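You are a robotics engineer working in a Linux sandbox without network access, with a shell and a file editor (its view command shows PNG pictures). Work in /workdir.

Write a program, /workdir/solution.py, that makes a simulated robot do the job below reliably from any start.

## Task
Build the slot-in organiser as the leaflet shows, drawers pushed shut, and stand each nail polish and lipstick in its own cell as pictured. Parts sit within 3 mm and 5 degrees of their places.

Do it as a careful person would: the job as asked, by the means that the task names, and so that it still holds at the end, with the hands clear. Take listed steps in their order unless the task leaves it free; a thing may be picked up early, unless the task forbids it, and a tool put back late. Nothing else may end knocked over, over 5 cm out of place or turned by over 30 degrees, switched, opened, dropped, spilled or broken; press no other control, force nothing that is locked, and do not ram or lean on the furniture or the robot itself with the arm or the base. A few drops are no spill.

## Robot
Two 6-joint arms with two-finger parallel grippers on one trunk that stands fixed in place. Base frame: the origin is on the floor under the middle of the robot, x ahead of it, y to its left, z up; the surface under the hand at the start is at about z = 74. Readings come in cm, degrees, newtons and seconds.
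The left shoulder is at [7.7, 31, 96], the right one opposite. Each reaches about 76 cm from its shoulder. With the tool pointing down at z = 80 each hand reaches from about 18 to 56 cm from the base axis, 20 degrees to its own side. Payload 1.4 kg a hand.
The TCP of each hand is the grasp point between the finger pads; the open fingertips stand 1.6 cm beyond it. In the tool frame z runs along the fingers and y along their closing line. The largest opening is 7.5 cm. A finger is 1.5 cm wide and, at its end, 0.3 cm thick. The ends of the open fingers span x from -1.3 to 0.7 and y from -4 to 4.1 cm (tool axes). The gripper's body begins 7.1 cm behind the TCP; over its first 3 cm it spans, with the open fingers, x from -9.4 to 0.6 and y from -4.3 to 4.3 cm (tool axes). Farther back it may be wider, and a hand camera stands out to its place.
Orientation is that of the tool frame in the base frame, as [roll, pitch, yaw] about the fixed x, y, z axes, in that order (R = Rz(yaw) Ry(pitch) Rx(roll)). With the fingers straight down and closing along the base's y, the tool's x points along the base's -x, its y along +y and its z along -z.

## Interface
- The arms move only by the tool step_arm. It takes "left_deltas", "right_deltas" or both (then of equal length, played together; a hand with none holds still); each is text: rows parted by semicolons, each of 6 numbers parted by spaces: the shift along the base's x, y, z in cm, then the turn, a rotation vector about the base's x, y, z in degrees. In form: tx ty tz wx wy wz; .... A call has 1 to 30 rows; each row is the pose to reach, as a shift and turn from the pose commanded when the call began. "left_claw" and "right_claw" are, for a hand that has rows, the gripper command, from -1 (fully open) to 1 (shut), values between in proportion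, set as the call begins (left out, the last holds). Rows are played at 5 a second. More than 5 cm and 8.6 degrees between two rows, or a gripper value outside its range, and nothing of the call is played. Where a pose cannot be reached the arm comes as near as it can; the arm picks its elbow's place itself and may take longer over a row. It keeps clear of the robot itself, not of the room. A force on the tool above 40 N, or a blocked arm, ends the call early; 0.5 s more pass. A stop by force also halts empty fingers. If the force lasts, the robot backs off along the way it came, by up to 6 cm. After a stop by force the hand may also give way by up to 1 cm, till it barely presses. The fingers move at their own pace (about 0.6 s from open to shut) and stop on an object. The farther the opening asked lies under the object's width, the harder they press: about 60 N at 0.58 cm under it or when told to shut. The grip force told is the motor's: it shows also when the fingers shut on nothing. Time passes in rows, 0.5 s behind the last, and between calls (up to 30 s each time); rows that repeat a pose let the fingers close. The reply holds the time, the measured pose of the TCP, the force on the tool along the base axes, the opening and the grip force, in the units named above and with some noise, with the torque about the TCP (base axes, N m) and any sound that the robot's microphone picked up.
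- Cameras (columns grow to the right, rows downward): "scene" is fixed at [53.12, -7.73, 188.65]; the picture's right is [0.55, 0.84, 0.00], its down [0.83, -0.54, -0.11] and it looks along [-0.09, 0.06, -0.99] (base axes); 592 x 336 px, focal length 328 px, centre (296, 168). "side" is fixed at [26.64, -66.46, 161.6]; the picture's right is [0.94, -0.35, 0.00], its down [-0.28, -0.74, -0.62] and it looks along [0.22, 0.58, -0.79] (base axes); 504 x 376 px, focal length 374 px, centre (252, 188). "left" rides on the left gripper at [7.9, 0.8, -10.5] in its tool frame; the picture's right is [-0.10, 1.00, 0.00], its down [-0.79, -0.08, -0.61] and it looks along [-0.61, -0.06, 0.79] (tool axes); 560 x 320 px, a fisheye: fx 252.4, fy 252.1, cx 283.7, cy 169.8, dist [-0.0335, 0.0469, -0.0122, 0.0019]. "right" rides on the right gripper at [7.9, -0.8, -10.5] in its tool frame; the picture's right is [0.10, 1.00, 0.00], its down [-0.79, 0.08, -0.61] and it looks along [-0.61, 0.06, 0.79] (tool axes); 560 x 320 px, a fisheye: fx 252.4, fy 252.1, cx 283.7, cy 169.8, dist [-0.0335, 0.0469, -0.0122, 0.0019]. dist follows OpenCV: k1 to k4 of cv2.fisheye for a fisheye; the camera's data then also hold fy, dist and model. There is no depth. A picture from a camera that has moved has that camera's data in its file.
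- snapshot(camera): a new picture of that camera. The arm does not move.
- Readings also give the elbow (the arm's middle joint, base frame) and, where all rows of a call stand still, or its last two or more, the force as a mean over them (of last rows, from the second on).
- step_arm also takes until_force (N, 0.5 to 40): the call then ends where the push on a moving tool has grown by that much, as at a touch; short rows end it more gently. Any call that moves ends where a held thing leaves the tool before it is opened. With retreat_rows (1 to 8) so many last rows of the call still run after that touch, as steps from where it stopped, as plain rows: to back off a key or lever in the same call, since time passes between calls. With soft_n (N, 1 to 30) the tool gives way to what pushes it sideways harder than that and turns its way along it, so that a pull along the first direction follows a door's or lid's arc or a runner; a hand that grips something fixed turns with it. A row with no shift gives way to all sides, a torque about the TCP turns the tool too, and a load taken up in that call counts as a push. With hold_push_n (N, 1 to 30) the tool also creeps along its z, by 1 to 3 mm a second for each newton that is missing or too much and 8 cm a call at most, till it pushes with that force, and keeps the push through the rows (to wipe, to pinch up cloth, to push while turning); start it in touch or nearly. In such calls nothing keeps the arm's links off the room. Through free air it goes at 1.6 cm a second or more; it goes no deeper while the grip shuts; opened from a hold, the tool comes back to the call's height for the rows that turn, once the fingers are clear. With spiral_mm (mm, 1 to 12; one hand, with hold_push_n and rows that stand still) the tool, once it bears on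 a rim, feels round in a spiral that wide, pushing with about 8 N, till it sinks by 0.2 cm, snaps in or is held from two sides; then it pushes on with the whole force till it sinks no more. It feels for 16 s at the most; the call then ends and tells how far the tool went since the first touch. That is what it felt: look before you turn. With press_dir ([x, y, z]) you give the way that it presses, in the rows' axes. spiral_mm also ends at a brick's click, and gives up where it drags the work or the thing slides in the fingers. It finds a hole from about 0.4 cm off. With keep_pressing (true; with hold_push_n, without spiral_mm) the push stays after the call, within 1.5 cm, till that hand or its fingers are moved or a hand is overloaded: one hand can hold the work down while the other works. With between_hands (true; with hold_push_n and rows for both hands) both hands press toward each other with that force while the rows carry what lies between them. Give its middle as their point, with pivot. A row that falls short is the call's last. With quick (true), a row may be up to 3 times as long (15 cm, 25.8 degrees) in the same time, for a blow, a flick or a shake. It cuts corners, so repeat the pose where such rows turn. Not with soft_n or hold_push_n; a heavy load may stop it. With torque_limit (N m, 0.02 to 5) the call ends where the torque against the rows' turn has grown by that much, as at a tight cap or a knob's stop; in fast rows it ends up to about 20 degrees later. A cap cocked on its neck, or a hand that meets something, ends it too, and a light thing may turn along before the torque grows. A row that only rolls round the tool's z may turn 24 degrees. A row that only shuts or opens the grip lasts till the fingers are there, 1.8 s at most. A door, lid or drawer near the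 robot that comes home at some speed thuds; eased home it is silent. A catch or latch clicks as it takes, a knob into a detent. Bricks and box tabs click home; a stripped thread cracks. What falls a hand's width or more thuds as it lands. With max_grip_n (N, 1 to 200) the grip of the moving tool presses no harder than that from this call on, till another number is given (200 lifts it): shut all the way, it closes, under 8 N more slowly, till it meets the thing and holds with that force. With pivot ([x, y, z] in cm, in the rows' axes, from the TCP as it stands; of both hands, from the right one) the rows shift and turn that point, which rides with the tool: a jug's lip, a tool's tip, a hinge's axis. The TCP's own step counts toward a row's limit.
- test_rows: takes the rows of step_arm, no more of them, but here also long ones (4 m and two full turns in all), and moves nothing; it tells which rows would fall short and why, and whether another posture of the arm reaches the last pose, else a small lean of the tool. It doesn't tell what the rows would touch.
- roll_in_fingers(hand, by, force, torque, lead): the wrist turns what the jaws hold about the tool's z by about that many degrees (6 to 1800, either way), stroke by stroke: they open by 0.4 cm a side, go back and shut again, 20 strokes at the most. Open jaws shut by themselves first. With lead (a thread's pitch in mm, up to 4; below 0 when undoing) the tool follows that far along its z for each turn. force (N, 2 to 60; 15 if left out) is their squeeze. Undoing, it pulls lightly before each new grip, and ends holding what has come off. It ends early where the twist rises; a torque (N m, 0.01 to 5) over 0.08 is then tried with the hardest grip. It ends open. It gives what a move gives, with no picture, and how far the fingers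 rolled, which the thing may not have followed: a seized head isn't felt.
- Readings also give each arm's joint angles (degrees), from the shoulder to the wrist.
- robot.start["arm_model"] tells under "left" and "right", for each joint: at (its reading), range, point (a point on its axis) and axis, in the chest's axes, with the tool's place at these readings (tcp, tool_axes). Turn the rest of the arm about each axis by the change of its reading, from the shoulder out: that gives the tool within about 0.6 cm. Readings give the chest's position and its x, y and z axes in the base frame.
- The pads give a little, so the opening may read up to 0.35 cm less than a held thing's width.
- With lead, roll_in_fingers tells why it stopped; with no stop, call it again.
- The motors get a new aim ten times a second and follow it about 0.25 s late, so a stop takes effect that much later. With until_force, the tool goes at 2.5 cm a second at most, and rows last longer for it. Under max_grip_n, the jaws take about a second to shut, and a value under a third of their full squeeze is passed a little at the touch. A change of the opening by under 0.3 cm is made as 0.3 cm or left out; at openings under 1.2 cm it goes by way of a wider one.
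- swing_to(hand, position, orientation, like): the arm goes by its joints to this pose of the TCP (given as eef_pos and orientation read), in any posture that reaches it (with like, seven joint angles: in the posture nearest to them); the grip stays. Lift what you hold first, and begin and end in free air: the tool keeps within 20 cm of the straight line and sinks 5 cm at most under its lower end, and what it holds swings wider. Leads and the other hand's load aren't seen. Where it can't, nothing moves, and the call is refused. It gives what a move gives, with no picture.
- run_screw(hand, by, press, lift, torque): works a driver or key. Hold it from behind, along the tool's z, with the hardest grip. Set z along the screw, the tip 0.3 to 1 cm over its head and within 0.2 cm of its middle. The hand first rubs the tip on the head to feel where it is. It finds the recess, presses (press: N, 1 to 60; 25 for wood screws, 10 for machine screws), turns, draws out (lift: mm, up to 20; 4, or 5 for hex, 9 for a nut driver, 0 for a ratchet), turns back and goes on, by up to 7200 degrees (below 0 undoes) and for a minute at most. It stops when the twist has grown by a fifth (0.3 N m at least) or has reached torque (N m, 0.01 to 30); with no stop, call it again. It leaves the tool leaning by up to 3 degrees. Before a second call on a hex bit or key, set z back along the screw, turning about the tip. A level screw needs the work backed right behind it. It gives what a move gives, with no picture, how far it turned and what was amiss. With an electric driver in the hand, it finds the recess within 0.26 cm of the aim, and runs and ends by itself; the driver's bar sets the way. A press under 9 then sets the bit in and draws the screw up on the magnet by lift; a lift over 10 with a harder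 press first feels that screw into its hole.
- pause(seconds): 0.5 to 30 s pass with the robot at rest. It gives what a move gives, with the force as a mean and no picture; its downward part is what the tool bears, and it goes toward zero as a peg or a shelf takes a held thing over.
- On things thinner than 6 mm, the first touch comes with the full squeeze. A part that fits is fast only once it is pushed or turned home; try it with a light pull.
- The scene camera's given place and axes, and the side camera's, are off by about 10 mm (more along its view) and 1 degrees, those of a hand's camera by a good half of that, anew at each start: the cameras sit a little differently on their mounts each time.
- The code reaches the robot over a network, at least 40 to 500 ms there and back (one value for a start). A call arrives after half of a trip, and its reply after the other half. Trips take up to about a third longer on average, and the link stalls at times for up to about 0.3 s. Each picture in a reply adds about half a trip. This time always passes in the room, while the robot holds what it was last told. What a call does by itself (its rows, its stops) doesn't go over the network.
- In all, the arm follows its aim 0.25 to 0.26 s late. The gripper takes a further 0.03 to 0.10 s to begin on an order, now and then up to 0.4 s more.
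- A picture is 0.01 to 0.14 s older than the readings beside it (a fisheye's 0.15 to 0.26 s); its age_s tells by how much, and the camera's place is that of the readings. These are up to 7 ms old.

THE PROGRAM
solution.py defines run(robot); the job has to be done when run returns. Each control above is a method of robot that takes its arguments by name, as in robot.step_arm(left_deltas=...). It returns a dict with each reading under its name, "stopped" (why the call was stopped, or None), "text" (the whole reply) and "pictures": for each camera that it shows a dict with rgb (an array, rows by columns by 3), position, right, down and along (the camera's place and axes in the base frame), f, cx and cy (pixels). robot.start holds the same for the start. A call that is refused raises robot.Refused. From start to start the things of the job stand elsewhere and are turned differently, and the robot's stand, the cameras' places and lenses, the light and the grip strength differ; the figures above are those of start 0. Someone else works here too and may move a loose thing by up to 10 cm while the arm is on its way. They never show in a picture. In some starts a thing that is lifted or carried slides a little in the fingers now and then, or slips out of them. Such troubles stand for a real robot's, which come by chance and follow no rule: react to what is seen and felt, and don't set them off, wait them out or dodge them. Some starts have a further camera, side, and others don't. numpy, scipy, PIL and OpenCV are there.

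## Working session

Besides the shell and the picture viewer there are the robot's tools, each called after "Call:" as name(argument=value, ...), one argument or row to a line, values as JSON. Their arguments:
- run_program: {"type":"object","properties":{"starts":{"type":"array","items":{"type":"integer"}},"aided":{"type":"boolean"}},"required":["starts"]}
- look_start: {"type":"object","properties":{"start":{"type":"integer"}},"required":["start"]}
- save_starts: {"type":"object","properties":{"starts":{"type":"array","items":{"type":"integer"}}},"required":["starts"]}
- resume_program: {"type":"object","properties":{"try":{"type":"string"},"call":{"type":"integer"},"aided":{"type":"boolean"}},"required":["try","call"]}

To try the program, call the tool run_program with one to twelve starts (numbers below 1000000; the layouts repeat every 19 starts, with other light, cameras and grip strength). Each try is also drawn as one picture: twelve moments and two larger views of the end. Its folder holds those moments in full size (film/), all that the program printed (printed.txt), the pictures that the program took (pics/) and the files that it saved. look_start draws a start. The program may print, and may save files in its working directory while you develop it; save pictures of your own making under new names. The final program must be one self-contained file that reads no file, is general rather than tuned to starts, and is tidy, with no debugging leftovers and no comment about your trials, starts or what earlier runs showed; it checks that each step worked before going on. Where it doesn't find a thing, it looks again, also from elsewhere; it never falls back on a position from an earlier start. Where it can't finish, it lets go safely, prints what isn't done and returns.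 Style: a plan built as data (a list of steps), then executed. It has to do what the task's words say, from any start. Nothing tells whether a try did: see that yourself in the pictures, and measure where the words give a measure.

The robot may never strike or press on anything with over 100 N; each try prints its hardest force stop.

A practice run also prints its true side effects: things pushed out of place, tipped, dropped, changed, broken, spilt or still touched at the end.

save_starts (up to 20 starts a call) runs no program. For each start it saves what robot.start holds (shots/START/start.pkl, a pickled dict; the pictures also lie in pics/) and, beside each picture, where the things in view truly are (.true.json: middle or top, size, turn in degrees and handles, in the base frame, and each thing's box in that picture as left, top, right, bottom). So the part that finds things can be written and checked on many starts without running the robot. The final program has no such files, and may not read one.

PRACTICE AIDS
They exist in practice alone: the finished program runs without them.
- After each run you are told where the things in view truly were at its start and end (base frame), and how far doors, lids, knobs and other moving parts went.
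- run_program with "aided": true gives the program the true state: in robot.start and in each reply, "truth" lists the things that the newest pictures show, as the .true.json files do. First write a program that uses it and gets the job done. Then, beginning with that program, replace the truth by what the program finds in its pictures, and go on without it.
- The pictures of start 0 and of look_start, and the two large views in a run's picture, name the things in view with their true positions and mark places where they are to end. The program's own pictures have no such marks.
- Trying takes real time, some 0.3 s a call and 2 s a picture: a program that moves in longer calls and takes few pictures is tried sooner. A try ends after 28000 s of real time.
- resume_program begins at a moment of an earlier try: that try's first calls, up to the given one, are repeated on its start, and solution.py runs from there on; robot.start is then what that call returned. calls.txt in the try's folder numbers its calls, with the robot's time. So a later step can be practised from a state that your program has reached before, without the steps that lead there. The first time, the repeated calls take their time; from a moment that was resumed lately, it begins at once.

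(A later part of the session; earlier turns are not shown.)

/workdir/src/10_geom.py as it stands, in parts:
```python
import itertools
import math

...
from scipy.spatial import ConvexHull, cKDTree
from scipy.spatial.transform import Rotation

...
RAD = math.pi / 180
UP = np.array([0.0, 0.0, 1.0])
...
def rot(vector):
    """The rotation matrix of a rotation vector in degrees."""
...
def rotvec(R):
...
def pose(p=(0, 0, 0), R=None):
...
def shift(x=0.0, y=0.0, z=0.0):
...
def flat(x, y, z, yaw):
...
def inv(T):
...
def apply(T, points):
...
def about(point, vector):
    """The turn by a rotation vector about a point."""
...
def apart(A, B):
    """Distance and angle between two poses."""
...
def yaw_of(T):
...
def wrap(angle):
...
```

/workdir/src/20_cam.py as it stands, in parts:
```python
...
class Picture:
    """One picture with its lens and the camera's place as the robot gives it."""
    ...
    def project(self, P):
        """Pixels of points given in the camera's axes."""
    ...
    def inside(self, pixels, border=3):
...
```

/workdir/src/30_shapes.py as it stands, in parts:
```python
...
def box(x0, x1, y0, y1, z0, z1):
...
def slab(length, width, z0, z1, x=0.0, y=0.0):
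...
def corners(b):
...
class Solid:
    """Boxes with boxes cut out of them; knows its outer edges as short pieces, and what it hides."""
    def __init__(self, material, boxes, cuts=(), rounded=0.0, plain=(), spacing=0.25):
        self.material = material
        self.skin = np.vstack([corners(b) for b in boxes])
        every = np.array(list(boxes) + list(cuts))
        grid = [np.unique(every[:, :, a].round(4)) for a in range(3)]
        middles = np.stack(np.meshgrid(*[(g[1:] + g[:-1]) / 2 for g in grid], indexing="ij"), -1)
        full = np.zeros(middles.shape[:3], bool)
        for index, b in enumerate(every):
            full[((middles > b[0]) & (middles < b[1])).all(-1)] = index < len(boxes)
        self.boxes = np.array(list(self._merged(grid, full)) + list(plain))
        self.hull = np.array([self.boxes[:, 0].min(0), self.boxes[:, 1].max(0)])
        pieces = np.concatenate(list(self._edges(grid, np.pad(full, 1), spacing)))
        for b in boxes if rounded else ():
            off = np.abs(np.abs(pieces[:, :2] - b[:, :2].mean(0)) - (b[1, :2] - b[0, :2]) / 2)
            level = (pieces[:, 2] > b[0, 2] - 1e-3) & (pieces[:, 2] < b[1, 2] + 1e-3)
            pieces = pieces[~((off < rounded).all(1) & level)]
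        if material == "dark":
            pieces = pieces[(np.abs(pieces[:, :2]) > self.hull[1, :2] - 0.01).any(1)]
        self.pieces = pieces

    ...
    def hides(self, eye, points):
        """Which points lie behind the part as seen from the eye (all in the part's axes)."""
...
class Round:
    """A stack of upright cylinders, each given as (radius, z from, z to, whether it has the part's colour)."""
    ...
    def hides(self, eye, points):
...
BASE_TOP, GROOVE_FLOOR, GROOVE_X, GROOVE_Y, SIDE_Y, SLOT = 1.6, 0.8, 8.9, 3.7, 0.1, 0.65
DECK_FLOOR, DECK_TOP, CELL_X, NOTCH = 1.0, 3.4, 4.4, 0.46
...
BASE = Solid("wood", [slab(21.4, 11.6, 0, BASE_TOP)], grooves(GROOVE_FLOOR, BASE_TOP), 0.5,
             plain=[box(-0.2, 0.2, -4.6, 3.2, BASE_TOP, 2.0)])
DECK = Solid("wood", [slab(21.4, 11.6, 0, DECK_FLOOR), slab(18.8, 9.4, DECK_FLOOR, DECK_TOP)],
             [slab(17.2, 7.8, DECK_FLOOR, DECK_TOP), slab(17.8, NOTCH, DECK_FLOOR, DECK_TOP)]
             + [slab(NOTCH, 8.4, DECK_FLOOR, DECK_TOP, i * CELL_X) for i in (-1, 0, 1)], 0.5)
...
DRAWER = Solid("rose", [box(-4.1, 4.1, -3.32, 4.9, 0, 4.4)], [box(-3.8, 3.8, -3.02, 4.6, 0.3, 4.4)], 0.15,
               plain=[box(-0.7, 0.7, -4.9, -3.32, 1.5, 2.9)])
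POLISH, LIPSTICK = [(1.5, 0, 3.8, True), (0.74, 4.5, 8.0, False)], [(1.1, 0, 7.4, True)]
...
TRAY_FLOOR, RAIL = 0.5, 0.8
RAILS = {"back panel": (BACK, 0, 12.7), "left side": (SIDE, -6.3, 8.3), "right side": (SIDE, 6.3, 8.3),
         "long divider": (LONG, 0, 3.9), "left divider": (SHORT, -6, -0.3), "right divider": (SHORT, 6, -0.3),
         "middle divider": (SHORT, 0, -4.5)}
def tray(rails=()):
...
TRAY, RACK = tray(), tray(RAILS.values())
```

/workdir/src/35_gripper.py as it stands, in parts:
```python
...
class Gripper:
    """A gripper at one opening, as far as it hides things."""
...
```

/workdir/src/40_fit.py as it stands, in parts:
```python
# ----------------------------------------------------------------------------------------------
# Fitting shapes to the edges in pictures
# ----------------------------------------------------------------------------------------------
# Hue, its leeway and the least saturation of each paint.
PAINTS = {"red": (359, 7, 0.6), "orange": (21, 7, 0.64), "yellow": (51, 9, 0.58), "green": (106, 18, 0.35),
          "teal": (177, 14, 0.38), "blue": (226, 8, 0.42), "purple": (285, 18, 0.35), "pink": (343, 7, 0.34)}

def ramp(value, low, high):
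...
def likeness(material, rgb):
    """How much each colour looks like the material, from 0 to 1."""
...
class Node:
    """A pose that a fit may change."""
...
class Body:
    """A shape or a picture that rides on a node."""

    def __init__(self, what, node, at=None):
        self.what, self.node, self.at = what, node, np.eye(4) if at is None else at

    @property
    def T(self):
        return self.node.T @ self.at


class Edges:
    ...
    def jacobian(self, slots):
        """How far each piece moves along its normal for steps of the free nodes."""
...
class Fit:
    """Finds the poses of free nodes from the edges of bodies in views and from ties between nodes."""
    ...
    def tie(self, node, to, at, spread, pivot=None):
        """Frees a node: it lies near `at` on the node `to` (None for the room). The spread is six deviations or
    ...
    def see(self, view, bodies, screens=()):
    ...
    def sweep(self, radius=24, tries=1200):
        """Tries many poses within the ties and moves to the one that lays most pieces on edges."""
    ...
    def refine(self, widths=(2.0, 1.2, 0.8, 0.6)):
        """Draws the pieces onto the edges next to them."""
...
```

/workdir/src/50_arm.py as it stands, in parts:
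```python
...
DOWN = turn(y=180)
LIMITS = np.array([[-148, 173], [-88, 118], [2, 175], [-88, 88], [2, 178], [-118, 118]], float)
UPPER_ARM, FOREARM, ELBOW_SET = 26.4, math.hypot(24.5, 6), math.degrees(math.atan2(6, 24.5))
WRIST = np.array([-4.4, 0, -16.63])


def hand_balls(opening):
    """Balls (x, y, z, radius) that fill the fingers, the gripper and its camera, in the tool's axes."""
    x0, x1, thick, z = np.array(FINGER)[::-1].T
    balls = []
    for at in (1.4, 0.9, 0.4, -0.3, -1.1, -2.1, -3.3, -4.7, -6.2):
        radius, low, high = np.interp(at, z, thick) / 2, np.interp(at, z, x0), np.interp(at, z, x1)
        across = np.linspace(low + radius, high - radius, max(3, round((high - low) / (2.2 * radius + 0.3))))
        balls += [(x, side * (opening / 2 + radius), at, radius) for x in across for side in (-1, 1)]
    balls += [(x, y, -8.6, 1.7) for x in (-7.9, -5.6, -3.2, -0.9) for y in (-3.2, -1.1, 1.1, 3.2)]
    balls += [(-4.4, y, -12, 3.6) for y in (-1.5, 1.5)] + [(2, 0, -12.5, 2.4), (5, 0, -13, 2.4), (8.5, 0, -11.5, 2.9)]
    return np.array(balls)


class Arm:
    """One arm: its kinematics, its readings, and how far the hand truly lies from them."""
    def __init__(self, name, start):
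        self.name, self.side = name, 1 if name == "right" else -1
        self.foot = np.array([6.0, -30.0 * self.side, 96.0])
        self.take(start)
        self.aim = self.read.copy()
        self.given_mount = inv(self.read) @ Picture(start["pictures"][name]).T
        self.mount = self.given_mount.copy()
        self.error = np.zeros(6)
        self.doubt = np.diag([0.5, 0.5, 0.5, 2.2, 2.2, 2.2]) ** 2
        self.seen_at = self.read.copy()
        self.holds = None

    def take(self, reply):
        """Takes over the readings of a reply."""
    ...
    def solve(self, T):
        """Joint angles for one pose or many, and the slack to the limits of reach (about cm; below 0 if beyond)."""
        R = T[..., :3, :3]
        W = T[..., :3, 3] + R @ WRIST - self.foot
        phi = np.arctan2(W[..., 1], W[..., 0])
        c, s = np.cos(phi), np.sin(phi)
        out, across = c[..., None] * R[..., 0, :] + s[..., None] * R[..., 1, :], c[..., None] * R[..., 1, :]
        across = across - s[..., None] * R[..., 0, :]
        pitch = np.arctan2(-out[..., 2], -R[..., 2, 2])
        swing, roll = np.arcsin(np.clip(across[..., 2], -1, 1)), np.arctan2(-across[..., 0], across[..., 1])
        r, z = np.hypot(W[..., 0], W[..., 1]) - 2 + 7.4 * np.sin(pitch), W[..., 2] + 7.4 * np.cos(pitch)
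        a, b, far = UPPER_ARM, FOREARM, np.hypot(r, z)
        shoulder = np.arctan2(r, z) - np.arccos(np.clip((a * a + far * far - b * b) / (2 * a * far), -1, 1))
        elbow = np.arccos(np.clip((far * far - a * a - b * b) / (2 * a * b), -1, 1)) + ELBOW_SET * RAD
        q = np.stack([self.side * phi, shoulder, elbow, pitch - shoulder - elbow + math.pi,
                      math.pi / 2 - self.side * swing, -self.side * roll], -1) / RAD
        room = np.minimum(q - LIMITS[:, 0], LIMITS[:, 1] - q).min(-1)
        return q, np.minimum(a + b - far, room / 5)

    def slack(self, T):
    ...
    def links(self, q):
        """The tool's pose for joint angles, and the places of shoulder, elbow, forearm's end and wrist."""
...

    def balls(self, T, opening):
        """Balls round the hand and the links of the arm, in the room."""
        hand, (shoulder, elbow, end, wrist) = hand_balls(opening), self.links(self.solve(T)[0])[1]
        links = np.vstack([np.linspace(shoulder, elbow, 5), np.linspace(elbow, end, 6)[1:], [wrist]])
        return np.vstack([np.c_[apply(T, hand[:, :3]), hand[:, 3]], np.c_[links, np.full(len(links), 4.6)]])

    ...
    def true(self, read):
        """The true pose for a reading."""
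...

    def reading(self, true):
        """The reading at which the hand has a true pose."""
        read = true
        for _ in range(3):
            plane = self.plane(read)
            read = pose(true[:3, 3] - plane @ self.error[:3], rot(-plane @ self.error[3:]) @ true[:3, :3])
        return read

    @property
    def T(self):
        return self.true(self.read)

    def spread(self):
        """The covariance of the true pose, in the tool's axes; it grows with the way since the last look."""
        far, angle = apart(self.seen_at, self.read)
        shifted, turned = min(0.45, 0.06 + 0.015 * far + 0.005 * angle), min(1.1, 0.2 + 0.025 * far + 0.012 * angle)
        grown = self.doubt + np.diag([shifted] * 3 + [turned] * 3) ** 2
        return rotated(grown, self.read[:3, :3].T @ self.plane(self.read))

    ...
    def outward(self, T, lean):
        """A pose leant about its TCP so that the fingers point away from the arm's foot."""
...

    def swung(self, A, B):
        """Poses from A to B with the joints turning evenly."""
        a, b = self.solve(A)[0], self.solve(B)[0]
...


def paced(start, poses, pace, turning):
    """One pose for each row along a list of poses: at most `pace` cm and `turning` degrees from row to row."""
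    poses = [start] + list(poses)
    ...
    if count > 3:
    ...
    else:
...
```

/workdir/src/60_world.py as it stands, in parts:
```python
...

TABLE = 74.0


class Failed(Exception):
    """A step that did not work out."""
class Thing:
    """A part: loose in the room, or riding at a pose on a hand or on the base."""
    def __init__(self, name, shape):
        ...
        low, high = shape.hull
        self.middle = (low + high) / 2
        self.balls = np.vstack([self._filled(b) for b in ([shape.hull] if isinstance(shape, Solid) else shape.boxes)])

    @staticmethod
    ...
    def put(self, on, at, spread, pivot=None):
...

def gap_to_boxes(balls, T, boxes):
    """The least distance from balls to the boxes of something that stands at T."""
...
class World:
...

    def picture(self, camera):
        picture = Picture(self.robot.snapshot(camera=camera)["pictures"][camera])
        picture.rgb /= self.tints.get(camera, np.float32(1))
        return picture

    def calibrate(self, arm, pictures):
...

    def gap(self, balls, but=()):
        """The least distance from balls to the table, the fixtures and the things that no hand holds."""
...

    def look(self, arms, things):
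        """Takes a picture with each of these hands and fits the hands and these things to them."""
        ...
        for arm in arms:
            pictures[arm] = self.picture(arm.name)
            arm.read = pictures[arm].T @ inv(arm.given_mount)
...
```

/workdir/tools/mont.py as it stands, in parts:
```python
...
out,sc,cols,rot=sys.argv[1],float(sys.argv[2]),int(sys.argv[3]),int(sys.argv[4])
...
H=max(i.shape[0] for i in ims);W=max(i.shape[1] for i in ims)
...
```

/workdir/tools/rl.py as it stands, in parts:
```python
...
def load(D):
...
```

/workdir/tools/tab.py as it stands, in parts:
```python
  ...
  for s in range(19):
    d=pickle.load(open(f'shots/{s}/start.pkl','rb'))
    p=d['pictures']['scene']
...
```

View /workdir/v/a.png

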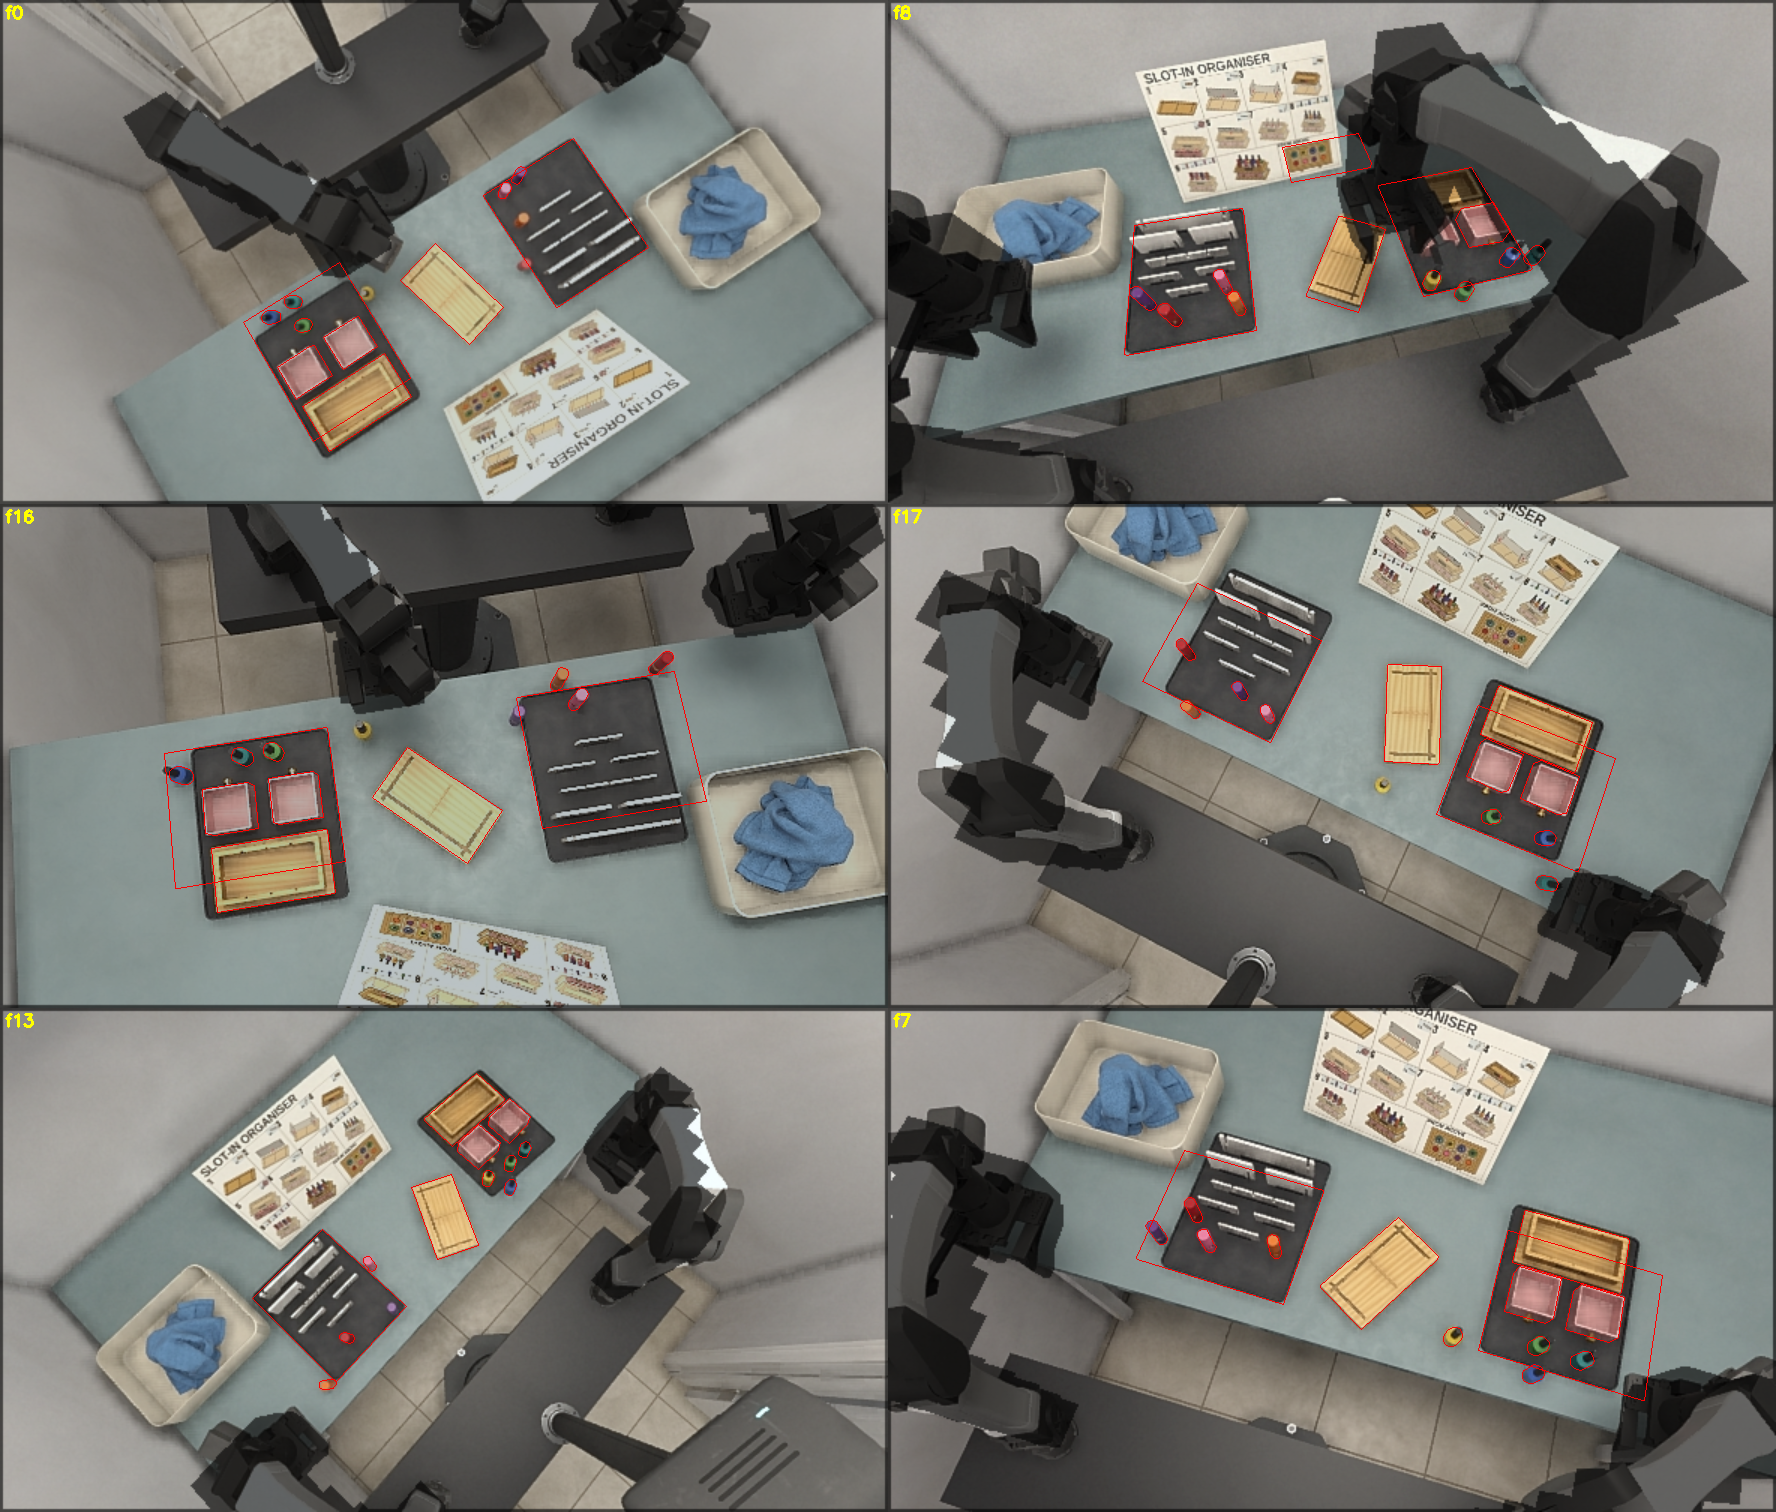

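```bash
cd /workdir && python3 - <<'E'
s=open('src/40_fit.py').read()
s=s.replace('''PAINTS = {"red": (359, 7, 0.6), "orange": (21, 7, 0.64), "yellow": (51, 9, 0.58), "green": (106, 18, 0.35),
          "teal": (177, 14, 0.38), "blue": (226, 8, 0.42), "purple": (285, 18, 0.35), "pink": (343, 7, 0.34)}''',
'''PAINTS = {"red": (359, 7, 0.52), "orange": (21, 7, 0.56), "yellow": (51, 9, 0.5), "green": (106, 18, 0.33),
          "teal": (177, 14, 0.36), "blue": (226, 8, 0.4), "purple": (285, 18, 0.27), "pink": (343, 7, 0.3)}''')
s=s.replace('''    if material == "dark":
        return ramp(top, 125, 85)''','''    if material == "table":
        green = ramp((g - r) / top, 0.02, 0.05) * ramp(np.abs(g - b) / top, 0.09, 0.05)
        return green * ramp(low / top, 0.7, 0.8) * ramp(top, 65, 85) * ramp(top, 225, 200)
    if material == "dark":
        return ramp(top, 125, 85)''')
open('src/40_fit.py','w').write(s)

s=open('src/50_arm.py').read()
s=s.replace("[2, 175], [-88, 88]","[22, 175], [-88, 88]")
s=s.replace('''WRIST = np.array([-4.4, 0, -16.63])
''','''WRIST = np.array([-4.4, 0, -16.63])
STIFFNESS = np.array([80, 80, 80, 10, 10, 10]) * RAD  # N m for a degree that a joint trails its command
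FRICTION = np.array([0.12, 0.33, 0.12, 0.18, 0.2, 0.22])  # degrees that a joint trails as it moves
REST = np.array([-12.0, -12.0, 108.0, 70.0, 90.0, 0.0])
''')
s=s.replace('''def hand_balls(opening):''','''@functools.lru_cache
def hand_balls(opening):''')
s=s.replace('''        self.aim = self.read.copy()
        self.given_mount = inv(self.read) @ Picture(start["pictures"][name]).T
''','''        self.aim, self.sent = self.read.copy(), self.read.copy()
        self.joints, self.drag = self.solve(self.read)[0], np.zeros(6)
        self.push, self.spot, self.trim = np.zeros(3), np.zeros(3), np.zeros(3)
        self.lens = Picture(start["pictures"][name])
        self.given_mount = inv(self.read) @ self.lens.T
''')
s=s.replace('''        room = np.minimum(q - LIMITS[:, 0], LIMITS[:, 1] - q).min(-1)
''','''        room = np.minimum(q - LIMITS[:, 0] + (0, 0, 90, 0, 0, 0), LIMITS[:, 1] - q).min(-1)
''')
s=s.replace('''    def balls(self, T, opening):
        """Balls round the hand and the links of the arm, in the room."""
        hand, (shoulder, elbow, end, wrist) = hand_balls(opening), self.links(self.solve(T)[0])[1]
''','''    def command(self, read, push, spot):
        """The pose to ask for so that the soft joints get to a reading against their friction, bear what the hand
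        holds and push with a force (room axes) at a spot (tool axes)."""
        q = np.clip(self.solve(read)[0], *LIMITS.T)
        self.drag, self.joints = np.clip(self.drag + (q - self.joints) / 0.15, -1, 1), q
        forces = [(push, spot)]
        if self.holds:
            forces.append((self.holds.weight * UP, apply(self.holds.at, self.holds.middle)))
        J = self.jacobian(q)
        torque = sum(force @ J[:3] / RAD + np.cross(read[:3, :3] @ at, force) @ J[3:] for force, at in forces) / 100
        trimmed = self.solve(pose(self.trim) @ read)[0]
        return self.links(np.clip(trimmed + FRICTION * self.drag + torque / STIFFNESS, *LIMITS.T))[0]

    def balls(self, T, opening):
        """Balls round the hand and the links of the arm, in the room."""
        hand, (shoulder, elbow, end, wrist) = hand_balls(round(opening, 1)), self.links(self.solve(T)[0])[1]
''')
s=s.replace("min(0.45, 0.06 + 0.015 * far + 0.005 * angle), min(1.1, 0.2","min(0.5, 0.06 + 0.015 * far + 0.005 * angle), min(1.6, 0.2")
i=s.index('    def swung(self'); j=s.index('def paced(')
s=s[:i]+'''    def within_reach(self, T):
        """A true pose, leant outward as little as it takes to reach it."""
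        leant = np.array([self.outward(T, lean) for lean in range(0, 42, 2)])
        return leant[np.argmax(np.minimum(self.slack(self.reading(leant)), 1.2))]


'''+s[j:]
i=s.index('    def reading(self'); j=s.index('    @property\n    def T(self)')
s=s[:i]+'''    def reading(self, true):
        """The readings at which the hand has one true pose or many."""
        read = np.array(true)
        for _ in range(2):
            W = read[..., :3, 3] + read[..., :3, :3] @ WRIST - self.foot
            phi = np.arctan2(W[..., 1], W[..., 0])
            c, s, zero = np.cos(phi), np.sin(phi), 0 * phi
            plane = np.stack([c, -s, zero, s, c, zero, zero, zero, zero + 1], -1).reshape(np.shape(phi) + (3, 3))
            read[..., :3, 3] = true[..., :3, 3] - plane @ self.error[:3]
            read[..., :3, :3] = plane @ rot(-self.error[3:]) @ np.swapaxes(plane, -1, -2) @ true[..., :3, :3]
        return read

'''+s[j:]
open('src/50_arm.py','w').write(s)
s=open('src/10_geom.py').read()
s=s.replace("import itertools\n","import collections\nimport functools\nimport itertools\n")
open('src/10_geom.py','w').write(s)

s=open('src/60_world.py').read()
s=s.replace('''        self.middle = (low + high) / 2
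''','''        self.middle = (low + high) / 2
        self.weight = DENSITY.get(shape.material, 0.8) * np.prod(np.diff(shape.boxes, axis=1), -1).sum() / 100
''')
s=s.replace('''TABLE = 74.0
''','''TABLE = 74.0
DENSITY = {"wood": 0.65, "white": 1.15, "rose": 1.0}
''')
i=s.index('def gap_to_boxes'); j=s.index('    def picture(self, camera)')
s=s[:i]+'''def gaps_to_boxes(balls, T, boxes):
    """The distance from each ball to the boxes of something that stands at T."""
    points = apply(inv(T), balls[:, :3])[:, None]
    beyond = np.maximum(boxes[:, 0] - points, points - boxes[:, 1])
    distance = np.linalg.norm(np.maximum(beyond, 0), axis=-1) + np.minimum(beyond.max(-1), 0)
    return distance.min(1) - balls[:, 3]


def gaps_to_balls(a, b):
    return (cdist(a[:, :3], b[:, :3]) - b[:, 3]).min(1) - a[:, 3]


class World:
    def __init__(self, robot):
        self.robot = robot
        self.left, self.right = self.arms = [Arm(name, robot.start) for name in ("left", "right")]
        self.things = {name: Thing(name, shape) for name, shape in SHAPES.items()}
        self.fixtures, self.top, self.tints, self.scene_shift = [], None, {}, np.zeros(3)
        self.site, self.rack_home, self.kept_free = None, None, []

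    def __getitem__(self, name):
        return self.things[name]

    def other(self, arm):
        return self.left if arm is self.right else self.right

    def known(self):
        return [thing for thing in self.things.values() if thing.at is not None]

    def trays(self):
        return [thing for thing in self.known() if thing.shape in (TRAY, RACK)]

    def near(self, point, count=6, reach=22.0):
        """The things that stand next to a point."""
        things = [thing for thing in self.known() if not isinstance(thing.on, Arm)]
        far = {thing: gaps_to_boxes(np.r_[point, 0][None], thing.T, thing.shape.hull[None])[0] for thing in things}
        return [thing for thing in sorted(things, key=far.get)[:count] if far[thing] < reach]

    def floor(self, point):
        """The height of what a thing stands on at a point."""
        on_tray = any((np.abs(apply(inv(tray.T), point)[:2]) < tray.shape.hull[1, :2]).all() for tray in self.trays())
        return TABLE + TRAY_FLOOR * on_tray

    def on_table(self, points):
        """How far points lie inside the table's edge."""
        return -(points[..., :2] @ self.top[:, :2].T + self.top[:, 2]).max(-1)

    def play(self, arm, readings, push=(0, 0, 0), spot=(0, 0, 0), rest=0, claw=None):
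        """Takes a hand through readings, one for each row, while its push changes to the one given."""
        shares = np.r_[np.minimum(1, np.arange(1, len(readings) + 1) / min(len(readings), 5)), np.ones(rest)]
        push, spot = np.array(push, float), np.array(spot, float)
        rows = [arm.command(read, arm.push + share * (push - arm.push), arm.spot + share * (spot - arm.spot))
                for read, share in zip(list(readings) + [readings[-1]] * rest, shares)]
        arm.push, arm.spot, arm.aim = push, spot, readings[-1]
        for first in range(0, len(rows), 30):
            self._send(arm, rows[first:first + 30], claw)

    def _send(self, arm, rows, claw):
        deltas = [np.r_[T[:3, 3] - arm.sent[:3, 3], rotvec(T[:3, :3] @ arm.sent[:3, :3].T)] for T in rows]
        arguments = {arm.name + "_deltas": ";".join(" ".join(f"{v:.4f}" for v in row) for row in deltas)}
        if claw is not None:
            arguments[arm.name + "_claw"] = claw
        reply = self.robot.step_arm(**arguments)
        for each in self.arms:
            each.take(reply)
        arm.sent = rows[-1]
        if reply["stopped"] or "as far as the arm can" in reply["text"]:
            arm.aim, arm.push, arm.trim = arm.read.copy(), np.zeros(3), np.zeros(3)
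            arm.sent = arm.read.copy() if reply["stopped"] else arm.command(arm.read, arm.push, arm.spot)
            raise Failed(reply["stopped"] or f"the {arm.name} arm could not go on")

    def move(self, arm, poses, pace=1.0, turning=4.0, rest=2, **pushing):
        """Moves a hand through true poses, on straight lines."""
        self.play(arm, paced(arm.aim, [arm.reading(T) for T in poses], pace, turning), rest=rest, **pushing)

    def glide(self, arm, poses, pace=1.0, turning=4.0):
        """Moves a hand through free air, and learns by how much it misses its aim."""
        self.move(arm, poses, pace, turning, rest=3)
        arm.trim = np.clip(arm.trim + 0.5 * (arm.aim[:3, 3] - arm.read[:3, 3]), -1, 1)

    def grip(self, arm, opening):
        """Sets the fingers to an opening; at 0 they shut on what is between them."""
        if not opening or abs(opening - arm.opening) > 0.3:
            claw = float(np.clip(1 - 2 * opening / 7.55, -1, 1))
            self.play(arm, [arm.aim], arm.push, arm.spot, rest=1 if opening else 3, claw=claw)

'''+s[j:]
i=s.index('    def gap(self'); j=s.index('    def look(self')
s=s[:i]+'''    def gaps(self, balls, but=()):
        """For each ball the distance (up to 5) to the table, the fixtures and the things that no hand holds."""
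        least = np.minimum(balls[:, 2] - balls[:, 3] - TABLE, 5.0)
        for thing in self.known() + self.fixtures:
            if thing not in but and not isinstance(thing.on, Arm):
                T = thing.T
                close = gaps_to_boxes(balls, T, thing.shape.hull[None]) < least
                least[close] = np.minimum(least[close], gaps_to_boxes(balls[close], T, thing.shape.boxes))
        return least

'''+s[j:]
s=s.replace('''        picture.rgb /= self.tints.get(camera, np.float32(1))
        return picture
''','''        if balance:
            self.tints.setdefault(camera, []).extend(table_tint(picture))
        if self.tints.get(camera):
            picture.rgb /= np.median(self.tints[camera], 0)
        return picture
''').replace("def picture(self, camera):","def picture(self, camera, balance=False):")
s=s.replace("def look(self, arms, things):","def look(self, arms, things, balance=False):").replace("self.picture(arm.name)","self.picture(arm.name, balance)")
open('src/60_world.py','w').write(s)
s=open('src/10_geom.py').read()
s=s.replace("from scipy.spatial.transform","from scipy.spatial.distance import cdist\nfrom scipy.spatial.transform")
open('src/10_geom.py','w').write(s)

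s=open('src/30_shapes.py').read()
s=s.rstrip()+'''

# The cells as the leaflet shows them from above, knobs at the bottom: the back row and the front row, from the left.
POLISHES = [colour + " polish" for colour in ("teal", "yellow", "blue", "green")]
LIPSTICKS = [colour + " lipstick" for colour in ("red", "pink", "purple", "orange")]
DRAWERS = ["first drawer", "second drawer"]
SHAPES = {"rack": RACK, "tray": TRAY, "deck": DECK, "base": BASE, **{name: DRAWER for name in DRAWERS},
          **{name: rail[0] for name, rail in RAILS.items()},
          **{name: Round(name.split()[0], POLISH) for name in POLISHES},
          **{name: Round(name.split()[0], LIPSTICK) for name in LIPSTICKS}}

# Where each part belongs: the part that carries it, and its pose on that part.
DECK_GROOVE, CELL_Y, CELLS = 0.5, 2.05, (-6.55, -2.2, 2.2, 6.55)
PLACES = {"back panel": ("base", flat(0, GROOVE_Y, GROOVE_FLOOR, 0)),
          "left side": ("base", flat(-GROOVE_X, SIDE_Y, GROOVE_FLOOR, 90)),
          "right side": ("base", flat(GROOVE_X, SIDE_Y, GROOVE_FLOOR, 90)),
          "deck": ("base", shift(z=GROOVE_FLOOR + 6 - DECK_GROOVE)),
          "first drawer": ("base", shift(-4.39, -1.5, BASE_TOP)),
          "second drawer": ("base", shift(4.39, -1.5, BASE_TOP)),
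          "long divider": ("deck", shift(z=DECK_FLOOR)),
          "left divider": ("deck", flat(-CELL_X, 0, DECK_FLOOR, 90)),
          "right divider": ("deck", flat(CELL_X, 0, DECK_FLOOR, 90)),
          "middle divider": ("deck", flat(0, 0, DECK_FLOOR, 90)),
          **{name: ("deck", shift(x, CELL_Y, DECK_FLOOR)) for name, x in zip(POLISHES, CELLS)},
          **{name: ("deck", shift(x, -CELL_Y, DECK_FLOOR)) for name, x in zip(LIPSTICKS, CELLS)}}


'''
open('src/30_shapes.py','w').write(s)
E
cat > src/65_find.py <<'E'


# ----------------------------------------------------------------------------------------------
# Finding things in a whole picture
# ----------------------------------------------------------------------------------------------

WORK_AREA = box(20, 85, -80, 70, 0, 0)[:, :2]
TABLE_COLOUR = np.array([138.0, 150.0, 147.0], np.float32)


def table_tint(picture):
    """How the table's colour in a picture differs from its true one; nothing if little of the table shows."""
    spots = apply(inv(picture.T), list(itertools.product(range(38, 80), range(-70, 70), [TABLE])))
    pixels = picture.project(spots)
    colours = picture.colours(pixels[picture.inside(pixels) & (spots[:, 2] > 1)])
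    colours = colours[(colours.max(1) > 80) & (colours[:, 0] < 1.15 * colours[:, 1])]
    if len(colours) < 500:
        return []
    usual = np.median(colours, 0)
    for _ in range(6):
        ratio = np.log((colours + 1) / (usual + 1))
        level = ratio.mean(1)
        weight = np.exp(-((ratio - level[:, None]) ** 2).sum(1) / 0.06**2 - (level / 0.35) ** 2) + 1e-9
        usual = weight @ colours / weight.sum()
    return [(usual / TABLE_COLOUR).astype(np.float32)]


def disc(radius):
    return cv2.getStructuringElement(cv2.MORPH_ELLIPSE, (2 * radius + 1,) * 2)


class Search:
    """One picture taken from a known place, and the parts of it that are hidden or already accounted for."""

    def __init__(self, world, picture, T):
        self.world, self.picture, self.T, self.back = world, picture, T, inv(T)
        self.view = Body(picture, Node(T))
        self.pixels = np.stack(np.meshgrid(*map(np.arange, picture.size)), -1)
        ground = self.ground(self.pixels, TABLE + 2)[..., :2]
        self.area = picture.inside(self.pixels, 1) & ((ground > WORK_AREA[0]) & (ground < WORK_AREA[1])).all(-1)
        self.screens = [Body(Gripper(arm.opening), Node(arm.T)) for arm in world.arms]
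        self.hidden, self.taken = ~picture.inside(self.pixels, 1), np.zeros(self.area.shape, bool)
        for arm, screen in zip(world.arms, self.screens):
            for lump in screen.what.lumps:
                self.hidden |= self.mask(apply(arm.T, lump.points), 2)
            for ball in arm.balls(arm.T, arm.opening):
                if ball[3] > 2 and np.linalg.norm(ball[:3] - T[:3, 3]) > 18:
                    self.hidden |= self.mask(ball[:3] + 0.75 * ball[3] * corners(box(-1, 1, -1, 1, -1, 1)))

    def ground(self, pixels, height):
        """Where the rays of pixels meet a level plane."""
        rays = self.picture.rays(pixels) @ self.T[:3, :3].T
        return self.T[:3, 3] + rays * (height - self.T[2, 3]) / np.minimum(rays[..., 2:], -0.05)

    def figure(self, points):
        """The outline, in pixels, of the convex body round points of the room."""
        P = apply(self.back, points)
        if self.picture.fisheye:
            P = ((P[:, None] + P) / 2).reshape(-1, 3)
        P = P[P[:, 2] > 0.5]
        return cv2.convexHull(self.picture.project(P).astype(np.float32))[:, 0] if len(P) > 2 else None

    def mask(self, points, wider=0):
        mask, figure = np.zeros(self.area.shape, np.uint8), self.figure(points)
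        if figure is not None:
            cv2.fillConvexPoly(mask, np.rint(np.clip(figure, -3000, 3000)).astype(np.int32), 1)
        return cv2.dilate(mask, disc(wider)) > 0

    def claim(self, thing):
        points = thing.shape.skin if isinstance(thing.shape, Round) else corners(thing.shape.hull)
        self.taken |= self.mask(apply(thing.T, points), 1)

    def from_above(self, image, height):
        """An image of the picture laid out on a level plane: one cell for each centimetre of x and y."""
        spots = np.stack(np.meshgrid(np.arange(100), np.arange(200) - 100, [height], indexing="ij"), -1)[:, :, 0]
        P = apply(self.back, spots)
        pixels = self.picture.project(P)
        shown = self.picture.inside(pixels, 1) & (P[..., 2] > 1)
        return np.uint8(shown & (self.picture.colours(pixels, np.float32(image * ~self.hidden)) > 0.5))

    def table(self):
        """The cells of the table that show bare."""
        bare = cv2.morphologyEx(self.from_above(likeness("table", self.picture.rgb), TABLE), cv2.MORPH_OPEN, disc(1))
        patches, count = ndimage.label(bare)
        large = 1 + np.flatnonzero(ndimage.sum(bare, patches, range(1, count + 1)) > 150)
        return np.argwhere(np.isin(patches, large)) - (0, 100)

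    def fixtures(self):
        """Boxes round the large pale things on the table."""
        rgb = self.picture.rgb
        pale = (rgb.max(-1) > 100) & (likeness("table", rgb) < 0.3) & (likeness("wood", rgb) < 0.6) & ~self.taken
        cells = self.from_above(pale & (likeness("rose", rgb) < 0.5), TABLE + 3)
        cells *= self.world.on_table(np.moveaxis(np.indices(cells.shape), 0, -1) - (0, 100)) > 2
        cells = cv2.morphologyEx(cv2.morphologyEx(cells, cv2.MORPH_OPEN, disc(1)), cv2.MORPH_CLOSE, disc(2))
        found = []
        for outline in cv2.findContours(cells, cv2.RETR_EXTERNAL, cv2.CHAIN_APPROX_SIMPLE)[0]:
            if cv2.contourArea(outline) > 150:
                (x, y), size, yaw = cv2.minAreaRect(np.float32(outline[:, 0, ::-1] - (0, 100)))
                found.append(Thing("fixture", Solid("white", [slab(size[0] + 2, size[1] + 2, 0, 12)], spacing=5)))
                found[-1].put(None, flat(x, y, TABLE, yaw), np.zeros(6))
        return found

    def guesses(self, thing, stances):
        """Poses at which the thing's figure fills a patch of its colour, the best first, with their merits."""
        unknown = self.hidden | self.taken
        like = seeds = np.float32(likeness(thing.shape.material, self.picture.rgb) * ~unknown)
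        if thing.shape.material == "dark":
            like = np.float32((1 - likeness("table", self.picture.rgb)) * ~unknown)
        inner = np.where(unknown, np.float32(0.4), like)
        patches, _ = ndimage.label(ndimage.binary_dilation((seeds > 0.5) & self.area))
        found = []
        for index, place in enumerate(ndimage.find_objects(patches), 1):
            patch = self.pixels[place][(patches[place] == index) & (seeds[place] > 0.5)]
            for stance, yaws in stances:
                found += self._laid(thing, stance, yaws, patch, inner, like)
        return sorted(found, key=lambda guess: -guess[0])

    def _laid(self, thing, stance, yaws, patch, inner, like):
        middle = apply(stance, thing.shape.skin.mean(0))
        centre = self.ground(patch.mean(0), TABLE + middle[2])
        rim = max(2, round(0.8 * self.picture.f[0] / np.linalg.norm(centre - self.T[:3, 3])))
        found = []
        for yaw in yaws:
            T = flat(*centre, yaw) @ pose(-middle) @ stance
            figure = self.figure(apply(T, thing.shape.skin))
            if figure is None or not 0.15 < len(patch) / (cv2.contourArea(figure) + 1) < 8:
                continue
            corner = np.floor(figure.min(0)).astype(int) - rim
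            size = np.ceil(figure.max(0)).astype(int) + rim + 1 - corner
            stencil = np.zeros(size[::-1], np.uint8)
            cv2.fillConvexPoly(stencil, np.rint((figure - corner) * 16).astype(np.int32), 1, shift=4)
            ring = cv2.dilate(stencil, disc(rim)) - stencil
            play = np.abs(np.ptp(patch, axis=0) - np.ptp(figure, axis=0)).astype(int) // 2 + 2 * rim + size // 6
            merit = 0
            for image, kernel, sign in ((inner, cv2.erode(stencil, np.ones((2, 2))), 1), (like, ring, -1)):
                window = cv2.warpAffine(image, np.c_[np.eye(2), play - corner], tuple((size + 2 * play).tolist()))
                merit += sign * cv2.matchTemplate(window, np.float32(kernel / max(1, kernel.sum())), cv2.TM_CCORR)
            _, best, _, at = cv2.minMaxLoc(merit)
            found.append((best, pose(self.ground(patch.mean(0) + at - play, centre[2]) - centre) @ T))
        return found

    def fitted(self, thing, T):
        """A resting pose drawn onto the picture's edges, and the share of its edges that the picture bears out."""
        if thing.shape.material != "dark":
            middle = apply(T, thing.middle)
            rise = self.world.floor(middle) - TABLE
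            T = pose((middle - self.T[:3, 3]) * rise / (middle[2] - self.T[2, 3])) @ T
        node, fit = Node(T), Fit()
        fit.tie(node, None, T, [0.6, 0.6, 0.02, 0.1, 0.1, 5], pose(thing.middle, T[:3, :3].T))
        fit.see(self.view, [Body(thing.shape, node)], self.screens)
        fit.sweep(8, 300).refine()
        return node.T, fit.support()[0]

    def find(self, thing, stances):
        """The best pose for a thing with its merit (2 at best), or None."""
        tried = []
        for merit, T in self.guesses(thing, stances)[:12]:
            if merit > 0.3 and len(tried) < 4 and all(max(apart(T, U) / np.array([2, 25])) > 1 for _, U in tried):
                T, support = self.fitted(thing, T)
                tried.append((merit + support, T))
        return max(tried, key=lambda each: each[0], default=None)

    def sample(self, thing, T, points):
        """The colours at points of a thing that stands at T, or None if they are mostly out of sight."""
        P = apply(self.back @ T, points)
        pixels = self.picture.project(P)
        shown = self.picture.inside(pixels) & (P[:, 2] > 1) & ~thing.shape.hides(apply(inv(T), self.T[:3, 3]), points)
        shown &= self.picture.colours(pixels, np.float32(self.hidden)) < 0.1
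        for other in self.world.near(T[:3, 3]):
            if other is not thing:
                shown &= ~other.shape.hides(apply(inv(other.T), self.T[:3, 3]), apply(inv(other.T) @ T, points))
        return self.picture.colours(pixels[shown]) if shown.mean() > 0.3 else None

    def facing(self, thing, T):
        """How well the picture agrees that a thing faces as it does at T, by its knob, label or groove; 0 if these
        are out of sight."""
        along = np.linspace(-1, 1, 21)[:, None] * (1, 0, 0)
        if thing.shape is DRAWER:
            knob = self.sample(thing, T, 0.4 * along + (0, -4.55, 2.92))
            return 0.0 if knob is None else likeness("wood", knob).mean() - 0.3
        if thing.shape is DECK:
            mark, plain = 2.6 * along + (0, -4.72, 2.3), 1.5 * along + (5.5 * np.sign(along + 1e-6)) + (0, 0, 0)
            plain = plain * (1, 0, 0) + (0, -4.72, 2.3)
        else:
            mark, plain = (8 * along + (0, y, BASE_TOP + 0.02) for y in (GROOVE_Y, GROOVE_Y + 1.2))
        mark, plain = self.sample(thing, T, mark), self.sample(thing, T, plain)
        return 0.0 if mark is None or plain is None else 0.85 - np.median(mark[:, 0]) / np.median(plain[:, 0])
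E
cat > tools/tf.py <<'E'
from core import *
from tab import things
class Rb: pass
for s in map(int,sys.argv[1:]):
    rb=Rb(); rb.start=pickle.load(open(f'shots/{s}/start.pkl','rb')); w=World(rb)
    p=Picture(rb.start['pictures']['scene']); p.rgb/=table_tint(p)[0]; t0=time.time()
    S=Search(w,p,p.T); I=np.eye(4); out=[]; tr=things(s); im=cv2.resize(np.clip(p.rgb*(1-.6*S.hidden[...,None]),0,255).astype(np.uint8)[:,:,::-1],None,fx=1.5,fy=1.5)
    cells=S.table(); H=ConvexHull(cells); w.top=H.equations
    draw=lambda P,c=(0,0,255):cv2.polylines(im,[np.rint((S.figure(P)+.17)*1.5).astype(np.int32)],True,c,1)
    draw(np.c_[cells[H.vertices],np.full(len(H.vertices),74)],(0,255,0))
    for n,x in w.things.items():
        sh=x.shape
        if n in RAILS: continue
        if n=='deck':
            for f in S.fixtures(): draw(apply(f.T,f.shape.skin),(255,0,0)); S.claim(f)
            S.taken[:]=False
            for f in S.fixtures(): pass
        r=S.find(x,[(I,[0] if isinstance(sh,Round) else range(0,90 if sh is DRAWER else 180,10))])
        if r is None: out.append(n+' NONE'); continue
        x.put(None,r[1],np.ones(6)); S.claim(x)
        out.append('%s %.2f'%(n[:4],r[0])); draw(apply(x.T,sh.skin))
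        if sh in (BASE,DECK,DRAWER):
            t=min([t for t in tr if n.split()[-1] in t['name']],key=lambda t:np.linalg.norm(np.array(t['centre'])-x.centre)); 
            Ts=[x.T@about((0,.79*(sh is DRAWER),0),(0,0,a)) for a in range(0,360,90 if sh is DRAWER else 180)]; Ts.sort(key=lambda T:abs(wrap(yaw_of(T)-t['yaw'])))
            out.append(str(np.round([S.facing(x,T) for T in Ts],1)).replace(' ',''))
    print(s,'%.1fs'%(time.time()-t0),*out); cv2.imwrite(f'v/f{s}.png',im)
E
python3 tools/tf.py $(seq 0 18); python3 tools/mont.py v/a.png .66 3 0 v/f{0,8,16,17,13,7,1,2,3,11,15,10}.png
```

```text
0 2.3s rack 1.67 tray 1.67 deck 1.67 [-0.10.] base 1.78 [0.-0.2] firs 1.62 [-0.3-0.3-0.3-0.3] seco 1.33 [-0.2-0.3-0.3-0.3] teal 1.58 yell 0.95 blue 1.40 gree 1.47 red  1.20 pink 0.84 purp 1.80 oran 1.41
1 2.6s rack 1.66 tray 1.40 deck 1.70 [0.20.] base 1.73 [0.2-0.1] firs 1.64 [0.7-0.3-0.3-0.3] seco 1.39 [0.-0.30.0.7] teal 1.40 yell 1.35 blue polish NONE gree 1.66 red  1.93 pink 1.96 purp 1.90 oran 1.87
2 2.2s rack 1.70 tray 1.69 deck 1.69 [0.10.] base 1.82 [0.1-0.2] firs 1.51 [0.6-0.3-0.30.7] seco 1.43 [0.7-0.3-0.30.7] teal 1.54 yell 1.21 blue 1.41 gree 1.46 red  1.79 pink 1.52 purp 1.85 oran 1.79
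3 2.0s rack 1.45 tray 1.35 deck 1.68 [-0.10.] base 1.78 [0.2-0.1] firs 1.46 [0.2-0.3-0.3-0.3] seco 1.38 [0.2-0.3-0.3-0.3] teal polish NONE yell 0.33 blue 1.27 gree 0.79 red  1.81 pink 1.91 purp 1.90 oran 1.85
4 2.3s rack 1.62 tray 1.32 deck 1.81 [0.10.] base 1.75 [0.2-0.1] firs 1.54 [0.7-0.3-0.3-0.1] seco 1.15 [0.-0.3-0.3-0.3] teal 1.52 yell 1.45 blue 1.14 gree 1.22 red  1.93 pink 1.64 purp 1.84 oran 1.92
5 2.1s rack 1.52 tray 1.51 deck 1.67 [0.0.] base 1.35 [0.20.] firs 1.44 [0.7-0.3-0.1-0.3] seco 1.37 [0.7-0.3-0.30.7] teal 0.98 yell 1.01 blue 1.38 gree 1.59 red  1.96 pink 1.73 purp 1.69 oran 1.89
6 2.3s rack 1.70 tray 1.44 deck 1.72 [0.10.] base 1.52 [0.2-0.1] firs 1.58 [0.7-0.3-0.30.7] seco 1.03 [0.-0.30.-0.3] teal 1.58 yell 1.43 blue 1.39 gree 1.34 red  1.92 pink 1.69 purp 1.76 oran 1.74
7 2.3s rack 1.61 tray 1.38 deck 1.66 [0.10.] base 1.85 [0.2-0.1] firs 1.68 [0.7-0.3-0.30.7] seco 1.62 [0.7-0.3-0.30.7] teal 1.63 yell 1.64 blue 1.48 gree 1.63 red  1.94 pink 1.77 purp 1.83 oran 1.91
8 2.0s rack 1.71 tray 1.31 deck 1.31 [0.0.] base 0.75 [-0.1-0.2] firs 1.49 [0.7-0.30.0.7] seco 0.39 [-0.3-0.3-0.3-0.3] teal polish NONE yell 1.46 blue 1.58 gree 1.39 red  1.82 pink lipstick NONE purp 1.79 orange lipstick NONE
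9 2.1s rack 1.29 tray 1.13 deck 1.59 [0.0.] base 1.36 [0.2-0.1] firs 1.56 [0.6-0.3-0.3-0.1] seco 1.33 [-0.10.-0.30.] teal 1.44 yell 1.34 blue 1.43 gree 1.33 red  1.96 pink 1.86 purp 1.75 oran 1.93
10 2.1s rack 1.67 tray 1.25 deck 1.72 [0.0.] base 1.71 [0.2-0.1] firs 1.59 [0.7-0.3-0.30.7] seco 1.49 [0.7-0.3-0.30.5] teal 1.51 yell 1.32 blue 1.64 gree 1.34 red  1.97 pink 1.76 purp 1.80 oran 1.91
11 2.2s rack 1.81 tray 1.44 deck 1.68 [0.10.] base 1.58 [0.2-0.1] firs 1.57 [0.7-0.3-0.3-0.3] seco 1.28 [0.-0.3-0.3-0.3] teal 1.51 yellow polish NONE blue 1.31 gree 1.32 red  1.72 pink 1.72 purp 1.62 oran 1.94
12 2.2s rack 1.83 tray 1.65 deck 1.77 [0.0.] base 1.80 [0.2-0.2] firs 1.31 [0.7-0.3-0.30.7] seco 1.21 [0.2-0.3-0.3-0.3] teal 1.40 yell 1.10 blue 1.51 gree 1.25 red  1.88 pink 1.57 purp 1.93 oran 1.81
13 2.0s rack 1.72 tray 1.49 deck 1.57 [0.-0.1] base 1.56 [-0.1-0.6] firs 1.62 [0.7-0.3-0.30.7] seco 1.58 [0.7-0.3-0.30.7] teal 1.46 yell 1.67 blue 1.58 gree 1.54 red  1.93 pink 1.86 purp 1.53 oran 1.69
14 2.0s rack 1.48 tray 1.41 deck 1.65 [-0.10.] base 1.55 [0.2-0.1] firs 1.53 [0.7-0.3-0.3-0.3] seco 1.37 [0.7-0.3-0.30.7] teal 1.21 yellow polish NONE blue 1.36 gree 1.49 red  1.64 pink 1.85 purp 1.94 oran 1.81
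15 2.2s rack 1.95 tray 1.64 deck 1.73 [0.10.] base 1.54 [0.3-0.2] firs 1.62 [0.6-0.3-0.30.1] seco 1.04 [0.0.0.-0.3] teal 1.48 yell 1.34 blue 1.36 gree 1.38 red  1.95 pink 1.78 purp 1.87 oran 1.83
16 2.5s rack 1.17 tray 1.13 deck 1.62 [0.-0.2] base 1.13 [0.1-0.1] firs 1.53 [-0.1-0.3-0.3-0.3] seco 1.52 [-0.1-0.3-0.3-0.3] teal 1.43 yell 0.89 blue 1.71 gree 1.48 red  1.75 pink 0.89 purp 1.27 oran 1.68
17 2.1s rack 1.22 tray 1.12 deck 1.48 [-0.20.] base 1.49 [0.-0.9] firs 1.49 [0.7-0.3-0.30.7] seco 1.41 [0.7-0.3-0.30.7] teal 1.49 yell 0.89 blue 1.15 gree 1.43 red  1.87 pink 1.72 purp 1.89 oran 1.89
18 2.1s rack 1.26 tray 1.08 deck 1.36 [-0.10.] base 1.70 [0.1-0.1] firs 1.47 [0.7-0.3-0.30.7] seco 1.29 [0.7-0.3-0.30.7] teal 1.52 yell 1.28 blue 1.51 gree 1.37 red  1.74 pink 1.74 purp 1.64 oran 1.87
```

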